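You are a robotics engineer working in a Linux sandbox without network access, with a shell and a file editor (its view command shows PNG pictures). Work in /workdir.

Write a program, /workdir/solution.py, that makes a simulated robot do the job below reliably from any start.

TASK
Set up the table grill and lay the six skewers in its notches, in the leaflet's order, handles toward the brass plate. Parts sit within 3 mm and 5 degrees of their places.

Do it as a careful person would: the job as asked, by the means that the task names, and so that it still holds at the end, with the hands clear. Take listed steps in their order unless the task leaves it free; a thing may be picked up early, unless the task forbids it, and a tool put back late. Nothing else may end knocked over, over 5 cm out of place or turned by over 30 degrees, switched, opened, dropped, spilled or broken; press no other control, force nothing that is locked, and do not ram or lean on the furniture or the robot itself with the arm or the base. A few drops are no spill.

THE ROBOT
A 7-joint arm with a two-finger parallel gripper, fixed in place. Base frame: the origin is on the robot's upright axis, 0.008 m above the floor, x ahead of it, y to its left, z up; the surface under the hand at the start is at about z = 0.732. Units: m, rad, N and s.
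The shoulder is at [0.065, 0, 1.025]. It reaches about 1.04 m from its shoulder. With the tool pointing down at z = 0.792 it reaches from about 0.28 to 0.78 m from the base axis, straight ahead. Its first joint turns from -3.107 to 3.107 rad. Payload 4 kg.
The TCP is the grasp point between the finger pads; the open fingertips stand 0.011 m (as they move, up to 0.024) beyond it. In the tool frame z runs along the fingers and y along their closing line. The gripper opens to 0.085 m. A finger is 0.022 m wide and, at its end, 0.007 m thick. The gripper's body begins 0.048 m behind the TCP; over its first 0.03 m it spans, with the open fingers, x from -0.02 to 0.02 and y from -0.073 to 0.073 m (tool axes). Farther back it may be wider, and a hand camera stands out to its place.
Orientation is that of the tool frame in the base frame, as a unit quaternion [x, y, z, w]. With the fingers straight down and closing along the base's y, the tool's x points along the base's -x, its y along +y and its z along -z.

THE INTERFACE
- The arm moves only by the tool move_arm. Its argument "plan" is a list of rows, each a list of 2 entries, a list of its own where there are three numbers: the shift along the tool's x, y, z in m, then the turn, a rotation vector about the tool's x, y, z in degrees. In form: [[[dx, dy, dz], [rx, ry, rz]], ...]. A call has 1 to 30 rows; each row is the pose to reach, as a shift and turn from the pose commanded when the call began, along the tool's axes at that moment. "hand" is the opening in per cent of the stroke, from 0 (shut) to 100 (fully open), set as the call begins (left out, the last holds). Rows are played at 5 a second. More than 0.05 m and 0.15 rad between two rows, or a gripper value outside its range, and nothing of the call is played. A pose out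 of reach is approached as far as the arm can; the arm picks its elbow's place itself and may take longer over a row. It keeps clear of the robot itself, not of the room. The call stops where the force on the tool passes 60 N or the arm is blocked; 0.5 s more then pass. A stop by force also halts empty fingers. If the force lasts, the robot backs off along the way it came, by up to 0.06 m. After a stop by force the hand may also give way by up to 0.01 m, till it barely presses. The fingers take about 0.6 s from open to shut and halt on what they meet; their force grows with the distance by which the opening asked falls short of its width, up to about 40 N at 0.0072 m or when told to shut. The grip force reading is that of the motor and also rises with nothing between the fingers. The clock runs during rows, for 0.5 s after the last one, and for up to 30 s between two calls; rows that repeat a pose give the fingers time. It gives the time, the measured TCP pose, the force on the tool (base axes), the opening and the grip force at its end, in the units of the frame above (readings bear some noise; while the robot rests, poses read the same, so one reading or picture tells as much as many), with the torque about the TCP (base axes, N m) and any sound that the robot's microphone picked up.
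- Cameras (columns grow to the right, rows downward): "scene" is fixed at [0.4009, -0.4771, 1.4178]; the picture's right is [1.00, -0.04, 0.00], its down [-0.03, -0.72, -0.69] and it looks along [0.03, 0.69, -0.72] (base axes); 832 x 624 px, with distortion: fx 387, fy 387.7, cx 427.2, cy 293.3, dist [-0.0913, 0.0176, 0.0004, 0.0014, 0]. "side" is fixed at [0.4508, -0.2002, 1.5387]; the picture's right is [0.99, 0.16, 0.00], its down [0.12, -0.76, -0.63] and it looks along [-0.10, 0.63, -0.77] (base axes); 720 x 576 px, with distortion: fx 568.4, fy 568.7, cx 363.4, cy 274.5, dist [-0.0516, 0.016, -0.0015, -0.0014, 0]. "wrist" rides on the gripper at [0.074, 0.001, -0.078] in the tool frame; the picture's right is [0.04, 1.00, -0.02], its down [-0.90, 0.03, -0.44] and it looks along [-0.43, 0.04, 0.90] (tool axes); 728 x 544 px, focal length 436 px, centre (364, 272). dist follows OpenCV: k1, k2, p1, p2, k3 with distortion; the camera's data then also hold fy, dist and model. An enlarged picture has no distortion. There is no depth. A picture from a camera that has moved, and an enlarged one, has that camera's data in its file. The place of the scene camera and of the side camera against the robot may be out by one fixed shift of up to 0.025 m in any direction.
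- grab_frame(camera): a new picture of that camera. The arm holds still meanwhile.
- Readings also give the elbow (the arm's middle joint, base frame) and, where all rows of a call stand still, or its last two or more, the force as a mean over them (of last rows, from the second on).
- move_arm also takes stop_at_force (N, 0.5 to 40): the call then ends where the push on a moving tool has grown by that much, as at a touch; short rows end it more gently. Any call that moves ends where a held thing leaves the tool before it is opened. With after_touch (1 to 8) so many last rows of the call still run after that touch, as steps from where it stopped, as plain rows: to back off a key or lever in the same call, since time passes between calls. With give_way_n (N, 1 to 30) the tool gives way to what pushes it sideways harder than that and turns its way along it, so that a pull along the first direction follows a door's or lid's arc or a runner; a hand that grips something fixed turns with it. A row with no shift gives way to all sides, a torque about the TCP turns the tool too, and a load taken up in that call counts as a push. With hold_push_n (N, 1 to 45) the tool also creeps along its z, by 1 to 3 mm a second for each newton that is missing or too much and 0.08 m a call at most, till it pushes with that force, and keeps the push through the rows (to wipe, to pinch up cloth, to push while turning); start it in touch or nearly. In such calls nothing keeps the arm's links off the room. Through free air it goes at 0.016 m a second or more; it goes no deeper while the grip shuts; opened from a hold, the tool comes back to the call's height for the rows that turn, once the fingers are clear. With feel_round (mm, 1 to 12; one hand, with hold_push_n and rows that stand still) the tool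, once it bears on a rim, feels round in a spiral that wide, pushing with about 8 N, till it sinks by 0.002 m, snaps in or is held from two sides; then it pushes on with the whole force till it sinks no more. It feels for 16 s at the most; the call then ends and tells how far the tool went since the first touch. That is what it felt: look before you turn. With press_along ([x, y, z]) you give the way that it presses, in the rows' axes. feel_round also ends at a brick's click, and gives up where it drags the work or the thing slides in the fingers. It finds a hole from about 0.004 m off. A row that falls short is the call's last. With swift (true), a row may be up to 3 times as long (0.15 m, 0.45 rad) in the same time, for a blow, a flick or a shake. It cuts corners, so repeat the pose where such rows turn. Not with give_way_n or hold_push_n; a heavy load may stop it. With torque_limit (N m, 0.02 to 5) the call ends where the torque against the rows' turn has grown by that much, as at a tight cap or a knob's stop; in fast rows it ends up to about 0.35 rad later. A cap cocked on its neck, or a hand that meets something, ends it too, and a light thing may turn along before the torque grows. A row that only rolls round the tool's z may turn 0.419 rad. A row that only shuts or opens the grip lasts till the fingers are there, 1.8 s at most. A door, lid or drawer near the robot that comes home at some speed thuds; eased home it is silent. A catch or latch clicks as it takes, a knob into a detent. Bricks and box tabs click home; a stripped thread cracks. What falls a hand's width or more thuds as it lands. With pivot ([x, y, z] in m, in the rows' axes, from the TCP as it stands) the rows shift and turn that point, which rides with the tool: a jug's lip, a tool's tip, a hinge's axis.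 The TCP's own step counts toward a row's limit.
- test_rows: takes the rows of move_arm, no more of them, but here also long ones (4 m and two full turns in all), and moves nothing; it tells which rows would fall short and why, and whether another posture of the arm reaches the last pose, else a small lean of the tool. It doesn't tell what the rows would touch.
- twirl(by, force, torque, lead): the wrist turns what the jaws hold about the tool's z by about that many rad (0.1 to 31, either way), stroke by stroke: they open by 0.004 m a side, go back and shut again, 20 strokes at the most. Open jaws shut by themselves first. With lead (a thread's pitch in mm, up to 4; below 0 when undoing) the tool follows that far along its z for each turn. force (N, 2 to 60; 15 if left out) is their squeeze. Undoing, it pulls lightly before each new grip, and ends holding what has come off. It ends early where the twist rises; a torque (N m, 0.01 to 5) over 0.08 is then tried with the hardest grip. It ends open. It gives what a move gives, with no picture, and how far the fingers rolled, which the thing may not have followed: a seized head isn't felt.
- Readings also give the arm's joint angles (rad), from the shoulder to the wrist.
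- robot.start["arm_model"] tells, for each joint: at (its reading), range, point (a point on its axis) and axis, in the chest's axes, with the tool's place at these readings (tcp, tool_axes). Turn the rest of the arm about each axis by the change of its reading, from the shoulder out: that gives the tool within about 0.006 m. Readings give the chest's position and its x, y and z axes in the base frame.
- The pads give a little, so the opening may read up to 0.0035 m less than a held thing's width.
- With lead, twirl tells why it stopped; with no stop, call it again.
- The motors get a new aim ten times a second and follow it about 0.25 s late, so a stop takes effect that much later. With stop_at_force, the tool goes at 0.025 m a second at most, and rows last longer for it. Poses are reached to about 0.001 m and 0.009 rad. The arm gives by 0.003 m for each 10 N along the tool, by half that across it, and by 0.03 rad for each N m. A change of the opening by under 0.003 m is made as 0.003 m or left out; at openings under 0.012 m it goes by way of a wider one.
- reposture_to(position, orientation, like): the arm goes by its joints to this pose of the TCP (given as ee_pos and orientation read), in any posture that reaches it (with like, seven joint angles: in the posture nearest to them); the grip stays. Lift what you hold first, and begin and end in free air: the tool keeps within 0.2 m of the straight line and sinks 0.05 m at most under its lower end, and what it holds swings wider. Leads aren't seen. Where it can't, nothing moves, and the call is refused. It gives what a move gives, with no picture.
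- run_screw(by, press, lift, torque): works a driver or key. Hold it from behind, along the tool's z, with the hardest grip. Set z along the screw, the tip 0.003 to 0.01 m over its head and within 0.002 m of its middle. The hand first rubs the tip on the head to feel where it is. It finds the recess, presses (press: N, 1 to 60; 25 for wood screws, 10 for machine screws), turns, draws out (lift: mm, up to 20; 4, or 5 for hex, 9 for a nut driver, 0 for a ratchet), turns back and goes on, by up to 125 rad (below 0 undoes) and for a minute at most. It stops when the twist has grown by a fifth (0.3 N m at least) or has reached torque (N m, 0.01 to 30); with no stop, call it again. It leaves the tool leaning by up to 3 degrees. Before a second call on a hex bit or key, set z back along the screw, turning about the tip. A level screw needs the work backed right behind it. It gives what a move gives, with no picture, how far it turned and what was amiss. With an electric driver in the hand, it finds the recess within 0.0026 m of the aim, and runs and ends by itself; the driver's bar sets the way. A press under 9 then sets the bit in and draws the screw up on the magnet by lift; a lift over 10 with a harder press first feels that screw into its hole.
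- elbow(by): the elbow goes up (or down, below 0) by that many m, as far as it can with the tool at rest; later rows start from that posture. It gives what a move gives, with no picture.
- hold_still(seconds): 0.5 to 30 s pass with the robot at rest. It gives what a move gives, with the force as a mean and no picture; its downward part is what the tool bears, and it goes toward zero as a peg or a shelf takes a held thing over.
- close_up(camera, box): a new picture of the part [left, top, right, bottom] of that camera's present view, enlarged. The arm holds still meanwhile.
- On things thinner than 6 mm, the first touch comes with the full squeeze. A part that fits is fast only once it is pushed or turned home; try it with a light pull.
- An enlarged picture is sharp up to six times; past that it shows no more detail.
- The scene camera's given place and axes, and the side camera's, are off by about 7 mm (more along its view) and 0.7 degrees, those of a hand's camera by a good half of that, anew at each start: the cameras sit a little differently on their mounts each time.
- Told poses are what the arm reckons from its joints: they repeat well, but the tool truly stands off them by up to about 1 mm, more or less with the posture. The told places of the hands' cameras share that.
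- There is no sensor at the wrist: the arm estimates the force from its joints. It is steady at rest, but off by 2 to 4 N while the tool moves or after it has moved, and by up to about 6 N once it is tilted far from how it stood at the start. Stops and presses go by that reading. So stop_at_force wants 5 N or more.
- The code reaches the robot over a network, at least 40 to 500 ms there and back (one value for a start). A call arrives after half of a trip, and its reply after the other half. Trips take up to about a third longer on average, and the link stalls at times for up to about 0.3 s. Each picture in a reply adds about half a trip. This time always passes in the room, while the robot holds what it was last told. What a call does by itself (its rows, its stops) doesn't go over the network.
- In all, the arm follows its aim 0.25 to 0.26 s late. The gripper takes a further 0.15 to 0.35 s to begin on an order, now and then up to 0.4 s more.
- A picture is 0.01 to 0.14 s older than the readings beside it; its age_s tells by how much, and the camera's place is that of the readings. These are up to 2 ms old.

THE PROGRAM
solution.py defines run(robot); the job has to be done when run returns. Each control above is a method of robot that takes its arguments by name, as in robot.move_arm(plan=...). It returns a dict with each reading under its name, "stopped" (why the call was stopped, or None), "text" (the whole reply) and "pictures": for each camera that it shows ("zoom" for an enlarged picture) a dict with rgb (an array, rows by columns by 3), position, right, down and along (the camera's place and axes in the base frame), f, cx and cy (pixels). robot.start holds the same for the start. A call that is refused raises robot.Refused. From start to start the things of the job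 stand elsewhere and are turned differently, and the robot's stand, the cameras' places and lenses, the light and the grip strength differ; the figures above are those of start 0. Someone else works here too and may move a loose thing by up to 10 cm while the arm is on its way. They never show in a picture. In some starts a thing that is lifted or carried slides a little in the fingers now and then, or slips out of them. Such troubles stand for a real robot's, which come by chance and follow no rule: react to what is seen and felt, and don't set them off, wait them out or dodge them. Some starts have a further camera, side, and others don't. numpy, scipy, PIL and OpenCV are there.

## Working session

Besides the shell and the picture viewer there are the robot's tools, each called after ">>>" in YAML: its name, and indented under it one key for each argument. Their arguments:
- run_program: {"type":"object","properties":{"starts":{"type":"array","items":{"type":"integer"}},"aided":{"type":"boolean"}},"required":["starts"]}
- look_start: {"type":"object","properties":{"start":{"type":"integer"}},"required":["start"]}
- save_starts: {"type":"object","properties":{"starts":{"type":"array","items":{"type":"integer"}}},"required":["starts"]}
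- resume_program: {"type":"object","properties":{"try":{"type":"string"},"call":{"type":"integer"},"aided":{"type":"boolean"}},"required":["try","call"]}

Start 0 reads:
clock: 0.0
ee_pos: [0.0881, 0.455, 1.053]
orientation: [0.0, 1.0, 0.001, 0.001]
force: [0.0, 0.0, 0.0]
moment: [0.0, 0.0, 0.0]
width: 0.0853
gripper_force: 0.1
joint angles: [1.539, 0.354, 0.047, 1.4, -0.016, 1.388, 1.649]
elbow: [0.07, 0.146, 1.4189]
chest position: [0.0, 0.0001, 1.0246]
chest axes: [[1.0, 0.0, 0.0], [0.0, 1.0, 0.0], [0.0, 0.0, 1.0]]
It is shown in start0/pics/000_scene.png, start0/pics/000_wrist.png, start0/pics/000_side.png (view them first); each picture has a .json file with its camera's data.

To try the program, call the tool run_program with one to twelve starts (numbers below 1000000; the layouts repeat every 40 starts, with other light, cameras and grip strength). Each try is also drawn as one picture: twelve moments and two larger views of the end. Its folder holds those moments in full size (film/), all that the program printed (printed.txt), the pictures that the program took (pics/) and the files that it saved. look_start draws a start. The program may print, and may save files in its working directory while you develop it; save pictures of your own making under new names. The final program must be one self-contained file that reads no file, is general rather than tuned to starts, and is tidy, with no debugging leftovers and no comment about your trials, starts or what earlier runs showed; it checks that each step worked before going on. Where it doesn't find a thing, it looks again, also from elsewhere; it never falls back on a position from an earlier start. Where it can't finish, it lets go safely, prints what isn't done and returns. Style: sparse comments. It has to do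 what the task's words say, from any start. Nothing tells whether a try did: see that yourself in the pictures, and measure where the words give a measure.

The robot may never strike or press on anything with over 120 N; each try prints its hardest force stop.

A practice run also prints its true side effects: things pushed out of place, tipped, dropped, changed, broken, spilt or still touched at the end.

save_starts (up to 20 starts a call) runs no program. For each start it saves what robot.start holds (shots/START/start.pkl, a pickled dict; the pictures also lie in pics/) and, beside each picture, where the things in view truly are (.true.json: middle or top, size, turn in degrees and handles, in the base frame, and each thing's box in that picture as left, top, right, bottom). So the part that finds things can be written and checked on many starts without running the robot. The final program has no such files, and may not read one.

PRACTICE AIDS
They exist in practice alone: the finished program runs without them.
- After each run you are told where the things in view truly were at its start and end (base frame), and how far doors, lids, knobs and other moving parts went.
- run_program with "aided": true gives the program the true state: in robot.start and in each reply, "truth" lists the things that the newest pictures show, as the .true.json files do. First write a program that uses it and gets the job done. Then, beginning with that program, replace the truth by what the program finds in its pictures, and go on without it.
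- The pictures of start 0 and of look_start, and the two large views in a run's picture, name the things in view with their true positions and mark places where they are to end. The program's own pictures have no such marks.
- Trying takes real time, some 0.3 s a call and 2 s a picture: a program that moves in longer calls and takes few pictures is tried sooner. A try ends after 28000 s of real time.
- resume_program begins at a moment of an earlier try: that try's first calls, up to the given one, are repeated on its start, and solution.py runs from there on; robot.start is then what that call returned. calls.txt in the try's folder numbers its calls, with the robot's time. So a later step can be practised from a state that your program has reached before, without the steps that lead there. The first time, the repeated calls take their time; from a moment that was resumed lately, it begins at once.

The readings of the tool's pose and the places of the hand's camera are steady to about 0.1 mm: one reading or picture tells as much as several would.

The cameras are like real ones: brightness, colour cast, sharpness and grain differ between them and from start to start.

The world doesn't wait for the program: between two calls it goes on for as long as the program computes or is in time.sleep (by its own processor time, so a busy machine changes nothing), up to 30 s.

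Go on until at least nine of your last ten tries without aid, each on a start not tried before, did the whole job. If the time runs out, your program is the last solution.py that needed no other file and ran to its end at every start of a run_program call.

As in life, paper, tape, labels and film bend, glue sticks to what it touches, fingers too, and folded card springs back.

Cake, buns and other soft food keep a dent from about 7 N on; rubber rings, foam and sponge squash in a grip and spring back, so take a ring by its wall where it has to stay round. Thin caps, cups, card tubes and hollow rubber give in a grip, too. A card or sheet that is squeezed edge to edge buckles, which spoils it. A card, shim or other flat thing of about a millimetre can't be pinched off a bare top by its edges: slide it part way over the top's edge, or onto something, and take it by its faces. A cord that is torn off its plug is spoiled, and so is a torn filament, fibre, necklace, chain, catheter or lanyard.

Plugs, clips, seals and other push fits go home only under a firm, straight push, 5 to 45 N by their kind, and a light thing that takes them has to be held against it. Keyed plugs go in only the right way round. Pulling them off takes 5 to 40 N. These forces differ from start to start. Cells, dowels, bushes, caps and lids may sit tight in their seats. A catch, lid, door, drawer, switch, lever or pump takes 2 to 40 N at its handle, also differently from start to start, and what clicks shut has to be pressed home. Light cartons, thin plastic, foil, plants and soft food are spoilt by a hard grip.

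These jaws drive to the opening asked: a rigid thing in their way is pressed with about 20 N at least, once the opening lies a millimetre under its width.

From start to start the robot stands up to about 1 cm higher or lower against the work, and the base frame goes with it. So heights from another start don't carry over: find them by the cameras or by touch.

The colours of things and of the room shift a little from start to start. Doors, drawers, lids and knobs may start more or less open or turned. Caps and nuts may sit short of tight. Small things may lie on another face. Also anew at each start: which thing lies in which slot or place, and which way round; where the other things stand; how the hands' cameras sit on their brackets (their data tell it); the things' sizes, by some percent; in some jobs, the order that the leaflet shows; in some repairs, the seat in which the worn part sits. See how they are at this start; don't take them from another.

```bash
cd /workdir && ls -laR . | head -50 && cat start0/pics/*.json; nproc; free -g; python3 -c "import cv2, scipy, numpy; print(cv2.__version__, scipy.__version__, numpy.__version__)"; python3 --version
```

```text
.:
total 16
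drwxr-xr-x  4 agent agent 4096 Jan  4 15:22 .
drwxr-xr-x 22 root  root  4096 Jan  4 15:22 ..
drwxr-xr-x  2 agent agent 4096 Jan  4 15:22 pics
drwxr-xr-x  3 agent agent 4096 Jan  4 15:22 start0

./pics:
total 8
drwxr-xr-x 2 agent agent 4096 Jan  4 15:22 .
drwxr-xr-x 4 agent agent 4096 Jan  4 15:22 ..

./start0:
total 12
drwxr-xr-x 3 agent agent 4096 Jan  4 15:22 .
drwxr-xr-x 4 agent agent 4096 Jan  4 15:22 ..
drwxr-xr-x 2 agent agent 4096 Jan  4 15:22 pics

./start0/pics:
total 1920
drwxr-xr-x 2 agent agent   4096 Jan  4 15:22 .
drwxr-xr-x 3 agent agent   4096 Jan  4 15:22 ..
-rw-r--r-- 1 agent agent    276 Jan  1  1970 000_scene.json
-rw-r--r-- 1 agent agent 652477 Jan  1  1970 000_scene.png
-rw-r--r-- 1 agent agent    275 Jan  1  1970 000_side.json
-rw-r--r-- 1 agent agent 687355 Jan  1  1970 000_side.png
-rw-r--r-- 1 agent agent    197 Jan  1  1970 000_wrist.json
-rw-r--r-- 1 agent agent 598607 Jan  1  1970 000_wrist.png
{"position": [0.4009, -0.4771, 1.4178], "right": [0.9991, -0.0425, 0.0], "down": [-0.0308, -0.723, -0.6902], "along": [0.0293, 0.6896, -0.7236], "f": 387.0, "cx": 427.2, "cy": 293.3, "fy": 387.7, "dist": [-0.0913, 0.0176, 0.0004, 0.0014, 0], "model": "radial", "age_s": 0.044}{"position": [0.4508, -0.2002, 1.5387], "right": [0.9872, 0.1594, 0.0], "down": [0.1234, -0.7639, -0.6334], "along": [-0.101, 0.6253, -0.7738], "f": 568.4, "cx": 363.4, "cy": 274.5, "fy": 568.7, "dist": [-0.0516, 0.016, -0.0015, -0.0014, 0], "model": "radial", "age_s": 0.03}{"position": [0.0144, 0.4561, 1.1309], "right": [-0.0399, 0.999, 0.0233], "down": [0.8993, 0.0257, 0.4366], "along": [0.4354, 0.0384, -0.8994], "f": 435.6, "cx": 364.0, "cy": 272.0, "age_s": 0.022}2
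               total        used        free      shared  buff/cache   available
Mem:               3           0           3           0           0           3
Swap:              0           0           0
4.12.0 1.16.1 2.3.5
Python 3.13.15
```

View /workdir/start0/pics/000_scene.png

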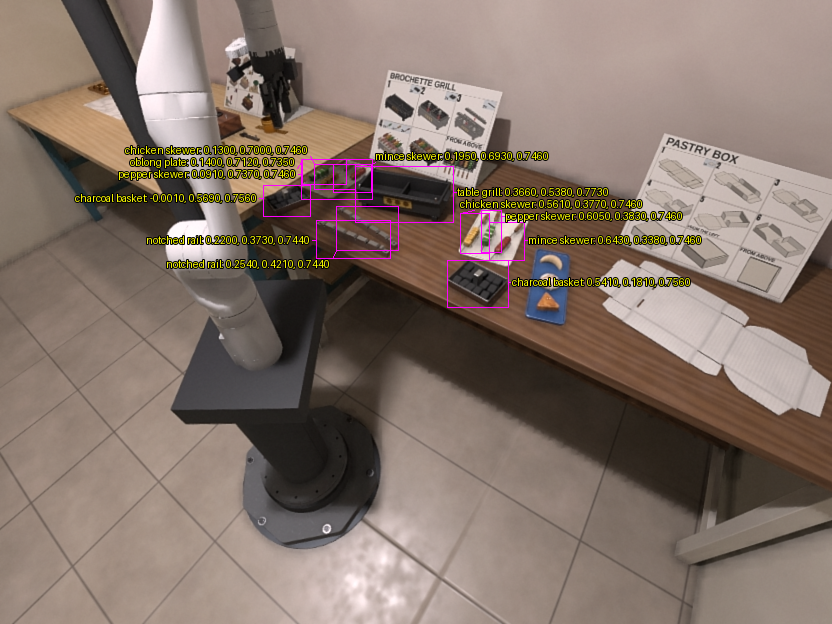

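View /workdir/start0/pics/000_wrist.png

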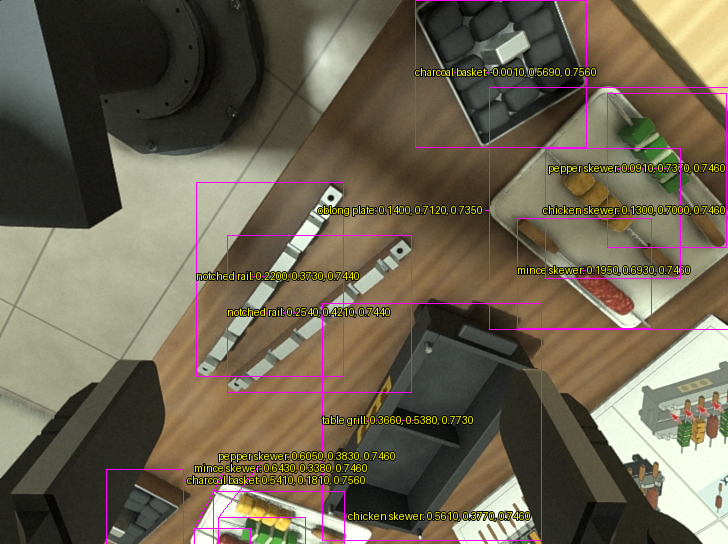

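View /workdir/start0/pics/000_side.png

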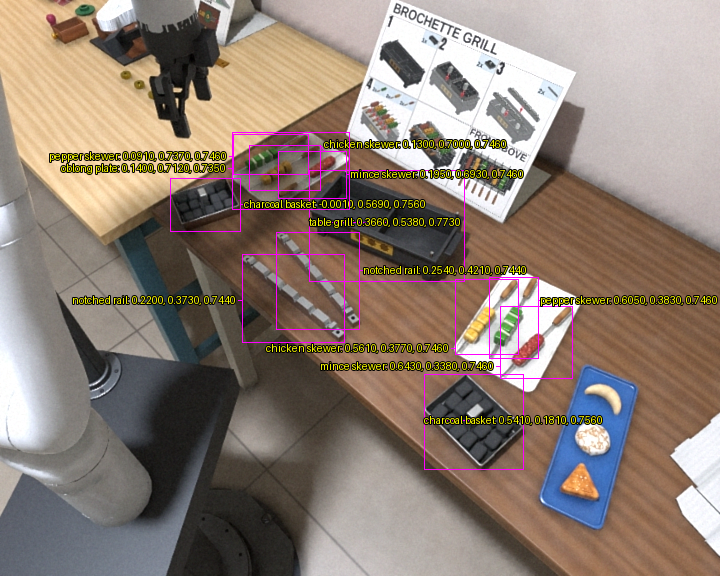

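>>> save_starts:
  starts: [0,1,2,3,4,5,6,7,8,9,10,11,12,13,14,15,16,17,18,19]

```text
shots/0: start.pkl, pics/000_scene.true.json, pics/000_wrist.true.json, pics/000_side.true.json
shots/1: start.pkl, pics/000_scene.true.json, pics/000_wrist.true.json, pics/000_side.true.json
shots/2: start.pkl, pics/000_scene.true.json, pics/000_wrist.true.json, pics/000_side.true.json
shots/3: start.pkl, pics/000_scene.true.json, pics/000_wrist.true.json, pics/000_side.true.json
shots/4: start.pkl, pics/000_scene.true.json, pics/000_wrist.true.json, pics/000_side.true.json
shots/5: start.pkl, pics/000_scene.true.json, pics/000_wrist.true.json, pics/000_side.true.json
shots/6: start.pkl, pics/000_scene.true.json, pics/000_wrist.true.json, pics/000_side.true.json
shots/7: start.pkl, pics/000_scene.true.json, pics/000_wrist.true.json, pics/000_side.true.json
shots/8: start.pkl, pics/000_scene.true.json, pics/000_wrist.true.json, pics/000_side.true.json
shots/9: start.pkl, pics/000_scene.true.json, pics/000_wrist.true.json, pics/000_side.true.json
shots/10: start.pkl, pics/000_scene.true.json, pics/000_wrist.true.json, pics/000_side.true.json
shots/11: start.pkl, pics/000_scene.true.json, pics/000_wrist.true.json, pics/000_side.true.json
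shots/12: start.pkl, pics/000_scene.true.json, pics/000_wrist.true.json, pics/000_side.true.json
shots/13: start.pkl, pics/000_scene.true.json, pics/000_wrist.true.json, pics/000_side.true.json
shots/14: start.pkl, pics/000_scene.true.json, pics/000_wrist.true.json, pics/000_side.true.json
shots/15: start.pkl, pics/000_scene.true.json, pics/000_wrist.true.json, pics/000_side.true.json
shots/16: start.pkl, pics/000_scene.true.json, pics/000_wrist.true.json, pics/000_side.true.json
shots/17: start.pkl, pics/000_scene.true.json, pics/000_wrist.true.json, pics/000_side.true.json
shots/18: start.pkl, pics/000_scene.true.json, pics/000_wrist.true.json, pics/000_side.true.json
shots/19: start.pkl, pics/000_scene.true.json, pics/000_wrist.true.json, pics/000_side.true.json
```

```bash
cd /workdir; ls shots/0 shots/0/* ; cat shots/0/pics/*scene*.true.json; python3 -c "
import pickle
d=pickle.load(open('shots/0/start.pkl','rb'))
for k,v in d.items():
    if k!='pictures': print(k,v)
for k,v in d['pictures'].items(): print(k,{a:b for a,b in v.items() if a!='rgb'})
"
```

```text
shots/0/start.pkl

shots/0:
pics
start.pkl

shots/0/pics:
000_scene.json
000_scene.png
000_scene.true.json
000_side.json
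000_side.png
000_side.true.json
000_wrist.json
000_wrist.png
000_wrist.true.json
{"time_s": 0.0, "things": [{"name": "table grill", "centre": [0.366, 0.538, 0.773], "size": [0.287, 0.122, 0.083], "yaw": -21.0, "tilt": 0, "foot_top_z": [0.732, 0.815], "box": [355, 166, 453, 222]}, {"name": "charcoal basket", "centre": [-0.001, 0.569, 0.756], "size": [0.117, 0.092, 0.048], "yaw": 35.0, "tilt": 0, "foot_top_z": [0.732, 0.78], "box": [263, 185, 310, 216]}, {"name": "charcoal basket", "centre": [0.541, 0.181, 0.756], "size": [0.117, 0.092, 0.048], "yaw": 139.0, "tilt": 0, "foot_top_z": [0.732, 0.78], "box": [447, 260, 508, 307]}, {"name": "notched rail", "centre": [0.22, 0.373, 0.744], "size": [0.251, 0.013, 0.025], "yaw": -34.0, "tilt": 0, "foot_top_z": [0.732, 0.757], "box": [316, 220, 390, 258]}, {"name": "notched rail", "centre": [0.254, 0.421, 0.744], "size": [0.251, 0.013, 0.025], "yaw": -45.0, "tilt": 0, "foot_top_z": [0.732, 0.757], "box": [336, 206, 398, 250]}, {"name": "mince skewer", "centre": [0.195, 0.693, 0.746], "size": [0.02, 0.193, 0.02], "yaw": -34.0, "tilt": 0, "foot_top_z": [0.736, 0.756], "box": [333, 164, 371, 192]}, {"name": "chicken skewer", "centre": [0.561, 0.377, 0.746], "size": [0.02, 0.193, 0.02], "yaw": 149.0, "tilt": 0, "foot_top_z": [0.736, 0.756], "box": [460, 213, 489, 253]}, {"name": "pepper skewer", "centre": [0.091, 0.737, 0.746], "size": [0.02, 0.193, 0.02], "yaw": 139.0, "tilt": 0, "foot_top_z": [0.736, 0.756], "box": [302, 159, 346, 184]}, {"name": "mince skewer", "centre": [0.643, 0.338, 0.746], "size": [0.02, 0.193, 0.02], "yaw": 142.0, "tilt": 0, "foot_top_z": [0.736, 0.756], "box": [489, 222, 524, 260]}, {"name": "chicken skewer", "centre": [0.13, 0.7, 0.746], "size": [0.02, 0.193, 0.02], "yaw": 144.0, "tilt": 0, "foot_top_z": [0.736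, 0.756], "box": [314, 164, 355, 189]}, {"name": "pepper skewer", "centre": [0.605, 0.383, 0.746], "size": [0.02, 0.193, 0.02], "yaw": 156.0, "tilt": 0, "foot_top_z": [0.736, 0.756], "box": [481, 210, 501, 252]}, {"name": "oblong plate", "centre": [0.14, 0.712, 0.735], "size": [0.143, 0.221, 0.006], "yaw": -36.0, "tilt": 0, "foot_top_z": [0.732, 0.738], "box": [301, 159, 372, 199]}]}stopped None
text clock: 0.0
ee_pos: [0.0881, 0.455, 1.053]
orientation: [0.0, 1.0, 0.001, 0.001]
force: [0.0, 0.0, 0.0]
moment: [0.0, 0.0, 0.0]
width: 0.0853
gripper_force: 0.1
joint angles: [1.539, 0.354, 0.047, 1.4, -0.016, 1.388, 1.649]
elbow: [0.07, 0.146, 1.4189]
chest position: [0.0, 0.0001, 1.0246]
chest axes: [[1.0, 0.0, 0.0], [0.0, 1.0, 0.0], [0.0, 0.0, 1.0]]
clock 0.0
ee_pos [0.0881, 0.455, 1.053]
orientation [0.0, 1.0, 0.001, 0.001]
force [0.0, 0.0, 0.0]
moment [0.0, 0.0, 0.0]
width 0.0853
gripper_force 0.1
joint angles [1.539, 0.354, 0.047, 1.4, -0.016, 1.388, 1.649]
elbow [0.07, 0.146, 1.4189]
chest position [0.0, 0.0001, 1.0246]
chest axes [[1.0, 0.0, 0.0], [0.0, 1.0, 0.0], [0.0, 0.0, 1.0]]
arm_model {'at': [1.53938, 0.35378, 0.04695, 1.39923, -0.01501, 1.38719, 1.64951], 'range': [[-3.05433, 3.05433], [-2.19911, 2.19911], [-3.05433, 3.05433], [0.03491, 2.53073], [-3.05433, 3.05433], [-2.04204, 2.04204], [-3.05433, 3.05433]], 'point': [[0.06, 0.0, -0.1284], [0.0654, -0.0002, 0.0], [0.074, 0.0725, 0.1974], [0.07, 0.1458, 0.3946], [0.0797, 0.3506, 0.3568], [0.0877, 0.4545, 0.3377], [0.0877, 0.4548, 0.1702]], 'axis': [[0.0, 0.0, 1.0], [-0.9995, 0.0315, 0.0], [-0.0109, -0.3463, -0.9381], [-0.997, 0.0754, -0.0162], [-0.077, -0.9805, 0.1808], [-0.9969, 0.0781, -0.0014], [-0.0015, -0.0016, 1.0]], 'slides': [False, False, False, False, False, False, False], 'tcp': [0.088, 0.455, 0.0282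], 'tool_axes': [[-1.0, -0.0006, -0.0015], [-0.0006, 1.0, 0.0016], [0.0015, 0.0016, -1.0]]}
scene {'position': array([ 0.4009, -0.4771,  1.4178]), 'right': array([ 0.9991, -0.0425,  0.    ]), 'down': array([-0.0308, -0.723 , -0.6902]), 'along': array([ 0.0293,  0.6896, -0.7236]), 'f': 387.0, 'cx': 427.2, 'cy': 293.3, 'fy': 387.7, 'dist': array([-0.0913,  0.0176,  0.0004,  0.0014,  0.    ]), 'model': 'radial', 'age_s': 0.044}
wrist {'position': array([0.0144, 0.4561, 1.1309]), 'right': array([-0.0399,  0.999 ,  0.0233]), 'down': array([0.8993, 0.0257, 0.4366]), 'along': array([ 0.4354,  0.0384, -0.8994]), 'f': 435.6, 'cx': 364.0, 'cy': 272.0, 'age_s': 0.022}
side {'position': array([ 0.4508, -0.2002,  1.5387]), 'right': array([0.9872, 0.1594, 0.    ]), 'down': array([ 0.1234, -0.7639, -0.6334]), 'along': array([-0.101 ,  0.6253, -0.7738]), 'f': 568.4, 'cx': 363.4, 'cy': 274.5, 'fy': 568.7, 'dist': array([-0.0516,  0.016 , -0.0015, -0.0014,  0.    ]), 'model': 'radial', 'age_s': 0.03}
```

>>> save_starts:
  starts: [20,21,22,23,24,25,26,27,28,29,30,31,32,33,34,35,36,37,38,39]

```text
shots/20: start.pkl, pics/000_scene.true.json, pics/000_wrist.true.json, pics/000_side.true.json
shots/21: start.pkl, pics/000_scene.true.json, pics/000_wrist.true.json, pics/000_side.true.json
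shots/22: start.pkl, pics/000_scene.true.json, pics/000_wrist.true.json, pics/000_side.true.json
shots/23: start.pkl, pics/000_scene.true.json, pics/000_wrist.true.json, pics/000_side.true.json
shots/24: start.pkl, pics/000_scene.true.json, pics/000_wrist.true.json, pics/000_side.true.json
shots/25: start.pkl, pics/000_scene.true.json, pics/000_wrist.true.json, pics/000_side.true.json
shots/26: start.pkl, pics/000_scene.true.json, pics/000_wrist.true.json, pics/000_side.true.json
shots/27: start.pkl, pics/000_scene.true.json, pics/000_wrist.true.json, pics/000_side.true.json
shots/28: start.pkl, pics/000_scene.true.json, pics/000_wrist.true.json, pics/000_side.true.json
shots/29: start.pkl, pics/000_scene.true.json, pics/000_wrist.true.json, pics/000_side.true.json
shots/30: start.pkl, pics/000_scene.true.json, pics/000_wrist.true.json, pics/000_side.true.json
shots/31: start.pkl, pics/000_scene.true.json, pics/000_wrist.true.json, pics/000_side.true.json
shots/32: start.pkl, pics/000_scene.true.json, pics/000_wrist.true.json, pics/000_side.true.json
shots/33: start.pkl, pics/000_scene.true.json, pics/000_wrist.true.json, pics/000_side.true.json
shots/34: start.pkl, pics/000_scene.true.json, pics/000_wrist.true.json, pics/000_side.true.json
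shots/35: start.pkl, pics/000_scene.true.json, pics/000_wrist.true.json, pics/000_side.true.json
shots/36: start.pkl, pics/000_scene.true.json, pics/000_wrist.true.json, pics/000_side.true.json
shots/37: start.pkl, pics/000_scene.true.json, pics/000_wrist.true.json, pics/000_side.true.json
shots/38: start.pkl, pics/000_scene.true.json, pics/000_wrist.true.json, pics/000_side.true.json
shots/39: start.pkl, pics/000_scene.true.json, pics/000_wrist.true.json, pics/000_side.true.json
```

```bash
cd /workdir; mkdir -p dev view && cat > dev/ls.py <<'E'
import pickle,json,glob,os,numpy as np
for s in range(40):
    d=pickle.load(open(f'shots/{s}/start.pkl','rb'))
    th={}
    for f in glob.glob(f'shots/{s}/pics/*.true.json'):
        for t in json.load(open(f))['things']:
            th[(t['name'],tuple(t['centre']))]=t
    print(s,list(d['pictures']),d['ee_pos'],d['orientation'],d['joint angles'],[ (k,v['rgb'].shape[:2],v['f']) for k,v in d['pictures'].items()], d['pictures']['scene']['position'])
    if s<6:
      for k in sorted(th):
        t=th[k];print('   ',t['name'],t['centre'],t['size'],t['yaw'],t['tilt'],t['foot_top_z'],{a:b for a,b in t.items() if a not in('name','centre','size','yaw','tilt','foot_top_z','box')})
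E
python3 dev/ls.py
```

```text
0 ['scene', 'wrist', 'side'] [0.0881, 0.455, 1.053] [0.0, 1.0, 0.001, 0.001] [1.539, 0.354, 0.047, 1.4, -0.016, 1.388, 1.649] [('scene', (624, 832), 387.0), ('wrist', (544, 728), 435.6), ('side', (576, 720), 568.4)] [ 0.4009 -0.4771  1.4178]
    charcoal basket [-0.001, 0.569, 0.756] [0.117, 0.092, 0.048] 35.0 0 [0.732, 0.78] {}
    charcoal basket [0.541, 0.181, 0.756] [0.117, 0.092, 0.048] 139.0 0 [0.732, 0.78] {}
    chicken skewer [0.13, 0.7, 0.746] [0.02, 0.193, 0.02] 144.0 0 [0.736, 0.756] {}
    chicken skewer [0.561, 0.377, 0.746] [0.02, 0.193, 0.02] 149.0 0 [0.736, 0.756] {}
    mince skewer [0.195, 0.693, 0.746] [0.02, 0.193, 0.02] -34.0 0 [0.736, 0.756] {}
    mince skewer [0.643, 0.338, 0.746] [0.02, 0.193, 0.02] 142.0 0 [0.736, 0.756] {}
    notched rail [0.22, 0.373, 0.744] [0.251, 0.013, 0.025] -34.0 0 [0.732, 0.757] {}
    notched rail [0.254, 0.421, 0.744] [0.251, 0.013, 0.025] -45.0 0 [0.732, 0.757] {}
    oblong plate [0.14, 0.712, 0.735] [0.143, 0.221, 0.006] -36.0 0 [0.732, 0.738] {}
    pepper skewer [0.091, 0.737, 0.746] [0.02, 0.193, 0.02] 139.0 0 [0.736, 0.756] {}
    pepper skewer [0.605, 0.383, 0.746] [0.02, 0.193, 0.02] 156.0 0 [0.736, 0.756] {}
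    table grill [0.366, 0.538, 0.773] [0.287, 0.122, 0.083] -21.0 0 [0.732, 0.815] {}
1 ['scene', 'wrist', 'side'] [0.4252, -0.0479, 1.0647] [-0.001, 1.0, 0.0, 0.001] [-2.335, -0.707, -1.333, 1.616, -0.689, 1.689, -2.166] [('scene', (624, 832), 365.1), ('wrist', (544, 728), 379.1), ('side', (576, 720), 593.0)] [0.2263 0.6318 1.4262]
    charcoal basket [0.203, 0.512, 0.767] [0.115, 0.09, 0.047] 120.0 0 [0.743, 0.79] {}
    charcoal basket [0.56, 0.059, 0.767] [0.115, 0.09, 0.047] -47.0 0 [0.743, 0.79] {}
    chicken skewer [0.449, 0.563, 0.757] [0.02, 0.19, 0.02] 109.0 0 [0.748, 0.767] {}
    chicken skewer [0.733, 0.21, 0.757] [0.02, 0.19, 0.02] -66.0 0 [0.748, 0.767] {}
    mince skewer [0.382, 0.65, 0.757] [0.02, 0.19, 0.02] 125.0 0 [0.748, 0.767] {}
    mince skewer [0.387, 0.579, 0.757] [0.02, 0.19, 0.02] 110.0 0 [0.748, 0.767] {}
    notched rail [0.324, 0.352, 0.755] [0.246, 0.013, 0.024] 140.0 0 [0.743, 0.768] {}
    notched rail [0.471, 0.307, 0.755] [0.246, 0.013, 0.024] -65.0 0 [0.743, 0.768] {}
    pepper skewer [0.732, 0.145, 0.757] [0.02, 0.19, 0.02] 104.0 0 [0.748, 0.767] {}
    pepper skewer [0.801, 0.097, 0.757] [0.02, 0.19, 0.02] 111.0 0 [0.748, 0.767] {}
    table grill [0.551, 0.39, 0.784] [0.282, 0.12, 0.082] -62.0 0 [0.743, 0.825] {}
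2 ['scene', 'wrist', 'side'] [0.3035, 0.3455, 1.0618] [0.0, 1.0, 0.0, 0.0] [0.944, 0.274, -0.014, 1.485, 0.003, 1.382, 2.185] [('scene', (624, 832), 459.8), ('wrist', (544, 728), 455.0), ('side', (576, 720), 570.0)] [ 0.2281 -0.4703  1.2832]
    charcoal basket [0.159, 0.517, 0.77] [0.118, 0.093, 0.048] -40.0 0 [0.745, 0.794] {}
    charcoal basket [0.49, 0.037, 0.77] [0.118, 0.093, 0.048] 22.0 0 [0.745, 0.794] {}
    chicken skewer [0.286, 0.697, 0.76] [0.02, 0.196, 0.02] 132.0 0 [0.749, 0.77] {}
    chicken skewer [0.628, 0.237, 0.76] [0.02, 0.196, 0.02] -68.0 0 [0.749, 0.77] {}
    mince skewer [0.646, 0.142, 0.76] [0.02, 0.196, 0.02] 115.0 0 [0.749, 0.77] {}
    mince skewer [0.651, 0.196, 0.76] [0.02, 0.196, 0.02] -76.0 0 [0.749, 0.77] {}
    notched rail [0.317, 0.216, 0.758] [0.254, 0.014, 0.025] -59.0 0 [0.745, 0.771] {}
    notched rail [0.345, 0.296, 0.758] [0.254, 0.014, 0.025] -67.0 0 [0.745, 0.771] {}
    oblong plate [0.326, 0.647, 0.748] [0.156, 0.219, 0.006] -58.0 0 [0.745, 0.751] {}
    pepper skewer [0.308, 0.646, 0.76] [0.02, 0.196, 0.02] -52.0 0 [0.749, 0.77] {}
    pepper skewer [0.336, 0.6, 0.76] [0.02, 0.196, 0.02] 115.0 0 [0.749, 0.77] {}
    table grill [0.494, 0.422, 0.788] [0.291, 0.124, 0.084] -72.0 0 [0.745, 0.83] {}
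3 ['scene', 'wrist', 'side'] [0.4147, 0.1987, 1.0872] [0.0, 1.0, 0.0, 0.0] [0.087, 0.274, -0.567, 1.45, 0.147, 1.459, 2.487] [('scene', (624, 832), 466.0), ('wrist', (544, 728), 461.5), ('side', (576, 720), 541.8)] [ 0.222  -0.4748  1.422 ]
    charcoal basket [0.187, 0.527, 0.757] [0.113, 0.089, 0.046] 158.0 0 [0.733, 0.78] {}
    charcoal basket [0.459, 0.157, 0.757] [0.113, 0.089, 0.046] -131.0 0 [0.733, 0.78] {}
    chicken skewer [0.338, 0.666, 0.747] [0.019, 0.187, 0.019] 142.0 0 [0.737, 0.757] {}
    chicken skewer [0.673, 0.172, 0.747] [0.019, 0.187, 0.019] -62.0 0 [0.737, 0.757] {}
    mince skewer [0.388, 0.622, 0.747] [0.019, 0.187, 0.019] -59.0 0 [0.737, 0.757] {}
    mince skewer [0.618, 0.255, 0.747] [0.019, 0.187, 0.019] 119.0 0 [0.737, 0.757] {}
    notched rail [0.302, 0.33, 0.746] [0.242, 0.013, 0.024] -56.0 0 [0.733, 0.758] {}
    notched rail [0.392, 0.385, 0.746] [0.242, 0.013, 0.024] -76.0 0 [0.733, 0.758] {}
    oblong plate [0.662, 0.228, 0.736] [0.163, 0.229, 0.006] -60.0 0 [0.733, 0.739] {}
    pepper skewer [0.282, 0.69, 0.747] [0.019, 0.187, 0.019] 136.0 0 [0.737, 0.757] {}
    pepper skewer [0.646, 0.214, 0.747] [0.019, 0.187, 0.019] 108.0 0 [0.737, 0.757] {}
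    table grill [0.541, 0.469, 0.774] [0.277, 0.118, 0.08] -61.0 0 [0.733, 0.814] {}
4 ['scene', 'wrist', 'side'] [0.208, 0.3134, 1.0987] [0.0, 1.0, 0.001, 0.0] [1.117, 0.082, -0.009, 1.604, 0.0, 1.456, 2.016] [('scene', (624, 832), 452.4), ('wrist', (544, 728), 452.2), ('side', (576, 720), 608.4)] [0.3985 0.4902 1.4204]
    charcoal basket [0.106, 0.421, 0.765] [0.113, 0.089, 0.046] -14.0 0 [0.742, 0.788] {}
    charcoal basket [0.502, 0.061, 0.765] [0.113, 0.089, 0.046] -46.0 0 [0.742, 0.788] {}
    chicken skewer [0.188, 0.614, 0.756] [0.019, 0.187, 0.019] -59.0 0 [0.746, 0.765] {}
    chicken skewer [0.249, 0.595, 0.756] [0.019, 0.187, 0.019] 140.0 0 [0.746, 0.765] {}
    mince skewer [0.265, 0.534, 0.756] [0.019, 0.187, 0.019] 116.0 0 [0.746, 0.765] {}
    mince skewer [0.627, 0.198, 0.756] [0.019, 0.187, 0.019] 136.0 0 [0.746, 0.765] {}
    notched rail [0.23, 0.288, 0.754] [0.242, 0.013, 0.024] -28.0 0 [0.742, 0.766] {}
    notched rail [0.34, 0.275, 0.754] [0.242, 0.013, 0.024] -49.0 0 [0.742, 0.766] {}
    oblong plate [0.249, 0.586, 0.745] [0.158, 0.211, 0.006] -47.0 0 [0.742, 0.748] {}
    pepper skewer [0.55, 0.263, 0.756] [0.019, 0.187, 0.019] -54.0 0 [0.746, 0.765] {}
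    pepper skewer [0.604, 0.253, 0.756] [0.019, 0.187, 0.019] 139.0 0 [0.746, 0.765] {}
    table grill [0.413, 0.387, 0.782] [0.277, 0.118, 0.08] -34.0 0 [0.742, 0.822] {}
5 ['scene', 'wrist', 'side'] [0.1266, 0.4296, 1.0532] [0.0, 1.0, 0.0, 0.0] [1.395, 0.307, -0.026, 1.468, 0.009, 1.368, 1.721] [('scene', (624, 832), 490.1), ('wrist', (544, 728), 409.4), ('side', (576, 720), 693.0)] [ 0.4066 -0.472   1.4298]
    charcoal basket [0.111, 0.473, 0.76] [0.114, 0.09, 0.047] -138.0 0 [0.736, 0.783] {}
    charcoal basket [0.446, 0.067, 0.76] [0.114, 0.09, 0.047] -160.0 0 [0.736, 0.783] {}
    chicken skewer [0.293, 0.609, 0.75] [0.02, 0.189, 0.02] -39.0 0 [0.74, 0.76] {}
    chicken skewer [0.642, 0.155, 0.75] [0.02, 0.189, 0.02] 141.0 0 [0.74, 0.76] {}
    mince skewer [0.246, 0.627, 0.75] [0.02, 0.189, 0.02] 155.0 0 [0.74, 0.76] {}
    mince skewer [0.625, 0.197, 0.75] [0.02, 0.189, 0.02] -35.0 0 [0.74, 0.76] {}
    notched rail [0.26, 0.251, 0.748] [0.245, 0.013, 0.024] 136.0 0 [0.736, 0.761] {}
    notched rail [0.397, 0.293, 0.748] [0.245, 0.013, 0.024] -37.0 0 [0.736, 0.761] {}
    oblong plate [0.294, 0.6, 0.739] [0.144, 0.202, 0.006] -39.0 0 [0.736, 0.742] {}
    pepper skewer [0.323, 0.559, 0.75] [0.02, 0.189, 0.02] 149.0 0 [0.74, 0.76] {}
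    pepper skewer [0.575, 0.203, 0.75] [0.02, 0.189, 0.02] -45.0 0 [0.74, 0.76] {}
    table grill [0.479, 0.402, 0.777] [0.281, 0.12, 0.081] 131.0 0 [0.736, 0.818] {}
6 ['scene', 'wrist', 'side'] [0.4588, -0.0338, 1.0578] [0.0, 1.0, 0.0, 0.001] [2.133, -0.777, 1.395, 1.593, 0.768, 1.676, 2.436] [('scene', (624, 832), 405.8), ('wrist', (544, 728), 461.5), ('side', (576, 720), 562.7)] [0.3902 0.6319 1.4267]
7 ['scene', 'wrist', 'side'] [0.4251, 0.1338, 1.1102] [0.001, 1.0, 0.0, 0.0] [-0.34, 0.293, -0.942, 1.431, 0.237, 1.536, 2.55] [('scene', (624, 832), 424.5), ('wrist', (544, 728), 409.6), ('side', (576, 720), 566.2)] [0.0661 0.4897 1.4208]
8 ['scene', 'wrist', 'side'] [0.4329, -0.1545, 1.0799] [0.0, 1.0, 0.0, 0.0] [0.047, 0.236, 0.576, 1.511, -0.129, 1.433, -2.608] [('scene', (624, 832), 379.0), ('wrist', (544, 728), 395.7), ('side', (576, 720), 730.5)] [ 0.0667 -0.6363  1.4298]
9 ['scene', 'wrist', 'side'] [0.3546, 0.293, 1.0992] [0.0, 1.0, 0.0, 0.0] [0.771, 0.244, -0.01, 1.403, 0.002, 1.492, 2.36] [('scene', (624, 832), 422.1), ('wrist', (544, 728), 368.3), ('side', (576, 720), 709.0)] [ 0.0655 -0.4753  1.2798]
10 ['scene', 'wrist', 'side'] [0.3904, 0.2431, 1.1053] [0.0, 1.0, 0.0, 0.0] [0.51, 0.237, -0.161, 1.398, 0.038, 1.508, 2.471] [('scene', (624, 832), 454.3), ('wrist', (544, 728), 368.7), ('side', (576, 720), 730.5)] [0.0643 0.4982 1.422 ]
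11 ['scene', 'wrist', 'side'] [0.4255, 0.1744, 1.107] [0.0, 1.0, -0.001, 0.0] [0.058, 0.258, -0.52, 1.4, 0.127, 1.517, 2.573] [('scene', (624, 832), 305.4), ('wrist', (544, 728), 381.8), ('side', (576, 720), 737.8)] [0.2251 0.4904 1.4179]
12 ['scene', 'wrist', 'side'] [0.1052, 0.4478, 1.0604] [0.0, 1.0, 0.0, 0.0] [1.475, 0.339, 0.01, 1.398, -0.003, 1.405, 1.677] [('scene', (624, 832), 314.6), ('wrist', (544, 728), 372.9), ('side', (576, 720), 588.3)] [0.4045 0.6325 1.4289]
13 ['scene', 'wrist', 'side'] [0.2357, 0.3946, 1.078] [0.0, 1.0, 0.0, 0.0] [1.114, 0.291, -0.049, 1.408, 0.014, 1.442, 1.979] [('scene', (624, 832), 418.4), ('wrist', (544, 728), 406.0), ('side', (576, 720), 581.9)] [ 0.3895 -0.6255  1.4205]
14 ['scene', 'wrist', 'side'] [-0.0498, 0.3728, 1.0526] [0.0, 1.0, 0.0, 0.0] [1.347, 0.258, -0.654, 1.595, 0.161, 1.342, 1.119] [('scene', (624, 832), 344.5), ('wrist', (544, 728), 415.7), ('side', (576, 720), 674.5)] [0.3931 0.4904 1.4163]
15 ['scene', 'wrist', 'side'] [0.4088, 0.157, 1.1001] [0.0, 1.0, 0.001, 0.001] [-0.281, 0.272, -0.93, 1.48, 0.218, 1.496, 2.494] [('scene', (624, 832), 335.0), ('wrist', (544, 728), 404.1), ('side', (576, 720), 561.1)] [0.0602 0.4889 1.4134]
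16 ['scene', 'wrist', 'side'] [0.2494, 0.3865, 1.0796] [0.0, 1.0, 0.0, 0.0] [1.108, 0.286, -0.005, 1.412, 0.002, 1.445, 2.028] [('scene', (624, 832), 415.6), ('wrist', (544, 728), 451.0), ('side', (576, 720), 608.2)] [ 0.4079 -0.47    1.4336]
17 ['scene', 'wrist', 'side'] [0.4354, 0.1478, 1.0114] [-0.001, 1.0, 0.0, 0.0] [-0.171, 0.349, -0.742, 1.649, 0.248, 1.239, 2.522] [('scene', (624, 832), 390.0), ('wrist', (544, 728), 455.6), ('side', (576, 720), 603.4)] [0.2401 0.4948 1.2669]
18 ['scene', 'wrist', 'side'] [0.5331, -0.0894, 1.0106] [0.0, 1.0, 0.0, 0.0] [0.293, 0.508, 0.784, 1.426, -0.36, 1.354, -2.637] [('scene', (624, 832), 379.1), ('wrist', (544, 728), 433.0), ('side', (576, 720), 723.3)] [ 0.2375 -0.63    1.4232]
19 ['scene', 'wrist', 'side'] [0.3212, 0.3815, 1.0199] [0.0, 1.0, 0.001, 0.0] [0.939, 0.389, -0.042, 1.454, 0.016, 1.295, 2.161] [('scene', (624, 832), 441.2), ('wrist', (544, 728), 420.8), ('side', (576, 720), 604.3)] [0.3995 0.6403 1.4277]
20 ['scene', 'wrist', 'side'] [0.0623, 0.371, 1.0828] [0.0, 1.0, 0.0, 0.0] [1.56, 0.145, 0.0, 1.583, 0.0, 1.414, 1.58] [('scene', (624, 832), 372.3), ('wrist', (544, 728), 459.5), ('side', (576, 720), 600.6)] [0.3961 0.6395 1.4272]
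21 ['scene', 'wrist', 'side'] [0.432, 0.1345, 1.0721] [0.001, 1.0, 0.0, 0.001] [-0.384, 0.358, -1.03, 1.518, 0.309, 1.438, 2.482] [('scene', (624, 832), 353.2), ('wrist', (544, 728), 434.4), ('side', (576, 720), 704.0)] [0.0532 0.6308 1.4263]
22 ['scene', 'wrist', 'side'] [0.4594, -0.0297, 1.0218] [0.001, 1.0, 0.0, 0.001] [2.129, -0.75, 1.497, 1.682, 0.749, 1.536, 2.452] [('scene', (624, 832), 450.6), ('wrist', (544, 728), 459.8), ('side', (576, 720), 660.2)] [0.408  0.4889 1.4235]
23 ['scene', 'wrist', 'side'] [0.4294, 0.1653, 1.039] [0.0, 1.0, 0.0, 0.0] [-0.168, 0.342, -0.805, 1.58, 0.251, 1.326, 2.471] [('scene', (624, 832), 373.6), ('wrist', (544, 728), 397.9), ('side', (576, 720), 597.3)] [0.0701 0.4933 1.2655]
24 ['scene', 'wrist', 'side'] [0.2346, 0.2941, 1.1073] [-0.001, 1.0, 0.0, 0.0] [1.026, 0.07, -0.003, 1.59, 0.0, 1.482, 2.114] [('scene', (624, 832), 327.7), ('wrist', (544, 728), 415.0), ('side', (576, 720), 623.7)] [0.3974 0.6335 1.4173]
25 ['scene', 'wrist', 'side'] [0.1278, 0.3538, 1.1072] [-0.001, 1.0, -0.001, 0.0] [1.372, 0.113, -0.007, 1.541, 0.002, 1.489, 1.765] [('scene', (624, 832), 362.8), ('wrist', (544, 728), 425.4), ('side', (576, 720), 607.2)] [0.3927 0.6357 1.4285]
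26 ['scene', 'wrist', 'side'] [0.4145, 0.1993, 1.0204] [-0.001, 1.0, 0.001, 0.0] [0.003, 0.337, -0.686, 1.62, 0.222, 1.264, 2.412] [('scene', (624, 832), 355.3), ('wrist', (544, 728), 423.8), ('side', (576, 720), 584.7)] [0.0659 0.4872 1.2654]
27 ['scene', 'wrist', 'side'] [0.4557, 0.0572, 1.0838] [0.0, 1.0, 0.0, 0.0] [-0.6, 0.384, -1.084, 1.471, 0.339, 1.489, 2.662] [('scene', (624, 832), 395.6), ('wrist', (544, 728), 380.6), ('side', (576, 720), 709.0)] [ 0.2377 -0.483   1.2626]
28 ['scene', 'wrist', 'side'] [0.343, 0.3474, 1.0306] [0.0, 1.0, 0.0, 0.0] [0.874, 0.349, -0.014, 1.48, 0.005, 1.312, 2.253] [('scene', (624, 832), 450.7), ('wrist', (544, 728), 367.1), ('side', (576, 720), 737.8)] [0.3968 0.6397 1.4127]
29 ['scene', 'wrist', 'side'] [0.4344, 0.1507, 1.1127] [0.0, 1.0, 0.0, 0.0] [-0.086, 0.271, -0.635, 1.384, 0.159, 1.539, 2.606] [('scene', (624, 832), 358.8), ('wrist', (544, 728), 386.8), ('side', (576, 720), 737.8)] [0.0711 0.6381 1.2732]
30 ['scene', 'wrist', 'side'] [0.4547, 0.0663, 1.0793] [0.0, 1.0, 0.0, 0.0] [-0.597, 0.403, -1.124, 1.482, 0.363, 1.484, 2.615] [('scene', (624, 832), 319.2), ('wrist', (544, 728), 384.8), ('side', (576, 720), 581.2)] [0.0739 0.6475 1.4327]
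31 ['scene', 'wrist', 'side'] [0.0163, 0.3755, 1.102] [-0.001, 1.0, 0.0, 0.0] [1.66, 0.157, -0.028, 1.506, 0.005, 1.478, 1.454] [('scene', (624, 832), 359.8), ('wrist', (544, 728), 377.2), ('side', (576, 720), 581.2)] [0.2223 0.6395 1.4095]
32 ['scene', 'wrist', 'side'] [0.2321, 0.2964, 1.1163] [0.001, 1.0, 0.0, 0.0] [1.023, 0.07, -0.019, 1.562, 0.002, 1.51, 2.098] [('scene', (624, 832), 419.5), ('wrist', (544, 728), 441.4), ('side', (576, 720), 641.7)] [0.2285 0.6374 1.4253]
33 ['scene', 'wrist', 'side'] [0.4602, 0.0118, 1.0174] [0.0, 1.0, 0.0, 0.001] [-0.752, 0.482, -1.168, 1.639, 0.457, 1.325, 2.653] [('scene', (624, 832), 305.4), ('wrist', (544, 728), 394.1), ('side', (576, 720), 590.5)] [0.0714 0.6476 1.4254]
34 ['scene', 'wrist', 'side'] [0.4184, 0.3159, 1.0757] [0.0, 1.0, 0.001, 0.0] [0.667, 0.405, -0.084, 1.253, 0.031, 1.485, 2.395] [('scene', (624, 832), 412.8), ('wrist', (544, 728), 459.8), ('side', (576, 720), 562.6)] [0.2216 0.491  1.4112]
35 ['scene', 'wrist', 'side'] [0.4305, 0.2785, 1.0887] [0.001, 1.0, 0.0, 0.0] [0.536, 0.372, -0.164, 1.265, 0.059, 1.51, 2.449] [('scene', (624, 832), 369.5), ('wrist', (544, 728), 423.0), ('side', (576, 720), 597.9)] [0.0632 0.5042 1.4162]
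36 ['scene', 'wrist', 'side'] [0.4397, 0.3192, 1.0412] [0.0, 1.0, 0.0, 0.0] [0.644, 0.461, -0.087, 1.276, 0.038, 1.407, 2.414] [('scene', (624, 832), 377.8), ('wrist', (544, 728), 406.3), ('side', (576, 720), 563.1)] [ 0.2298 -0.4792  1.4353]
37 ['scene', 'wrist', 'side'] [0.4601, 0.0013, 1.1078] [-0.001, 1.0, 0.0, 0.001] [0.946, 0.588, 1.684, 1.457, -0.593, 1.728, -2.484] [('scene', (624, 832), 308.4), ('wrist', (544, 728), 379.8), ('side', (576, 720), 626.7)] [0.3977 0.6294 1.257 ]
38 ['scene', 'wrist', 'side'] [0.1932, 0.4172, 1.0612] [0.0, 1.0, 0.0, 0.0] [1.246, 0.311, -0.017, 1.436, 0.005, 1.395, 1.878] [('scene', (624, 832), 396.9), ('wrist', (544, 728), 429.8), ('side', (576, 720), 571.3)] [0.2201 0.6393 1.411 ]
39 ['scene', 'wrist', 'side'] [0.1298, 0.441, 1.0689] [0.0, 1.0, 0.0, 0.0] [1.471, 0.326, 0.089, 1.388, -0.028, 1.429, 1.758] [('scene', (624, 832), 438.4), ('wrist', (544, 728), 392.7), ('side', (576, 720), 729.1)] [0.0614 0.6349 1.2708]
```

```bash
cd /workdir && cat > dev/mont.py <<'E'
import pickle,sys,cv2,numpy as np
cam=sys.argv[1]; ss=[int(a) for a in sys.argv[3:]]
ims=[]
for s in ss:
    d=pickle.load(open(f'shots/{s}/start.pkl','rb'))
    im=d['pictures'][cam]['rgb'][:,:,::-1].copy()
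    im=cv2.resize(im,(640,480),interpolation=cv2.INTER_AREA)
    cv2.putText(im,str(s),(10,30),0,1,(0,255,255),2)
    ims.append(im)
while len(ims)%3: ims.append(ims[0]*0)
cv2.imwrite(sys.argv[2],np.vstack([np.hstack(ims[i:i+3]) for i in range(0,len(ims),3)]))
E
python3 dev/mont.py scene view/a.jpg 1 2 3 4 5 6 7 8 9; python3 dev/mont.py side view/b.jpg 1 2 3 4 5 6 7 8 9;  python3 dev/mont.py wrist view/c.jpg 1 2 3 4 5 6 7 8 9
```

```text
(no output)
```

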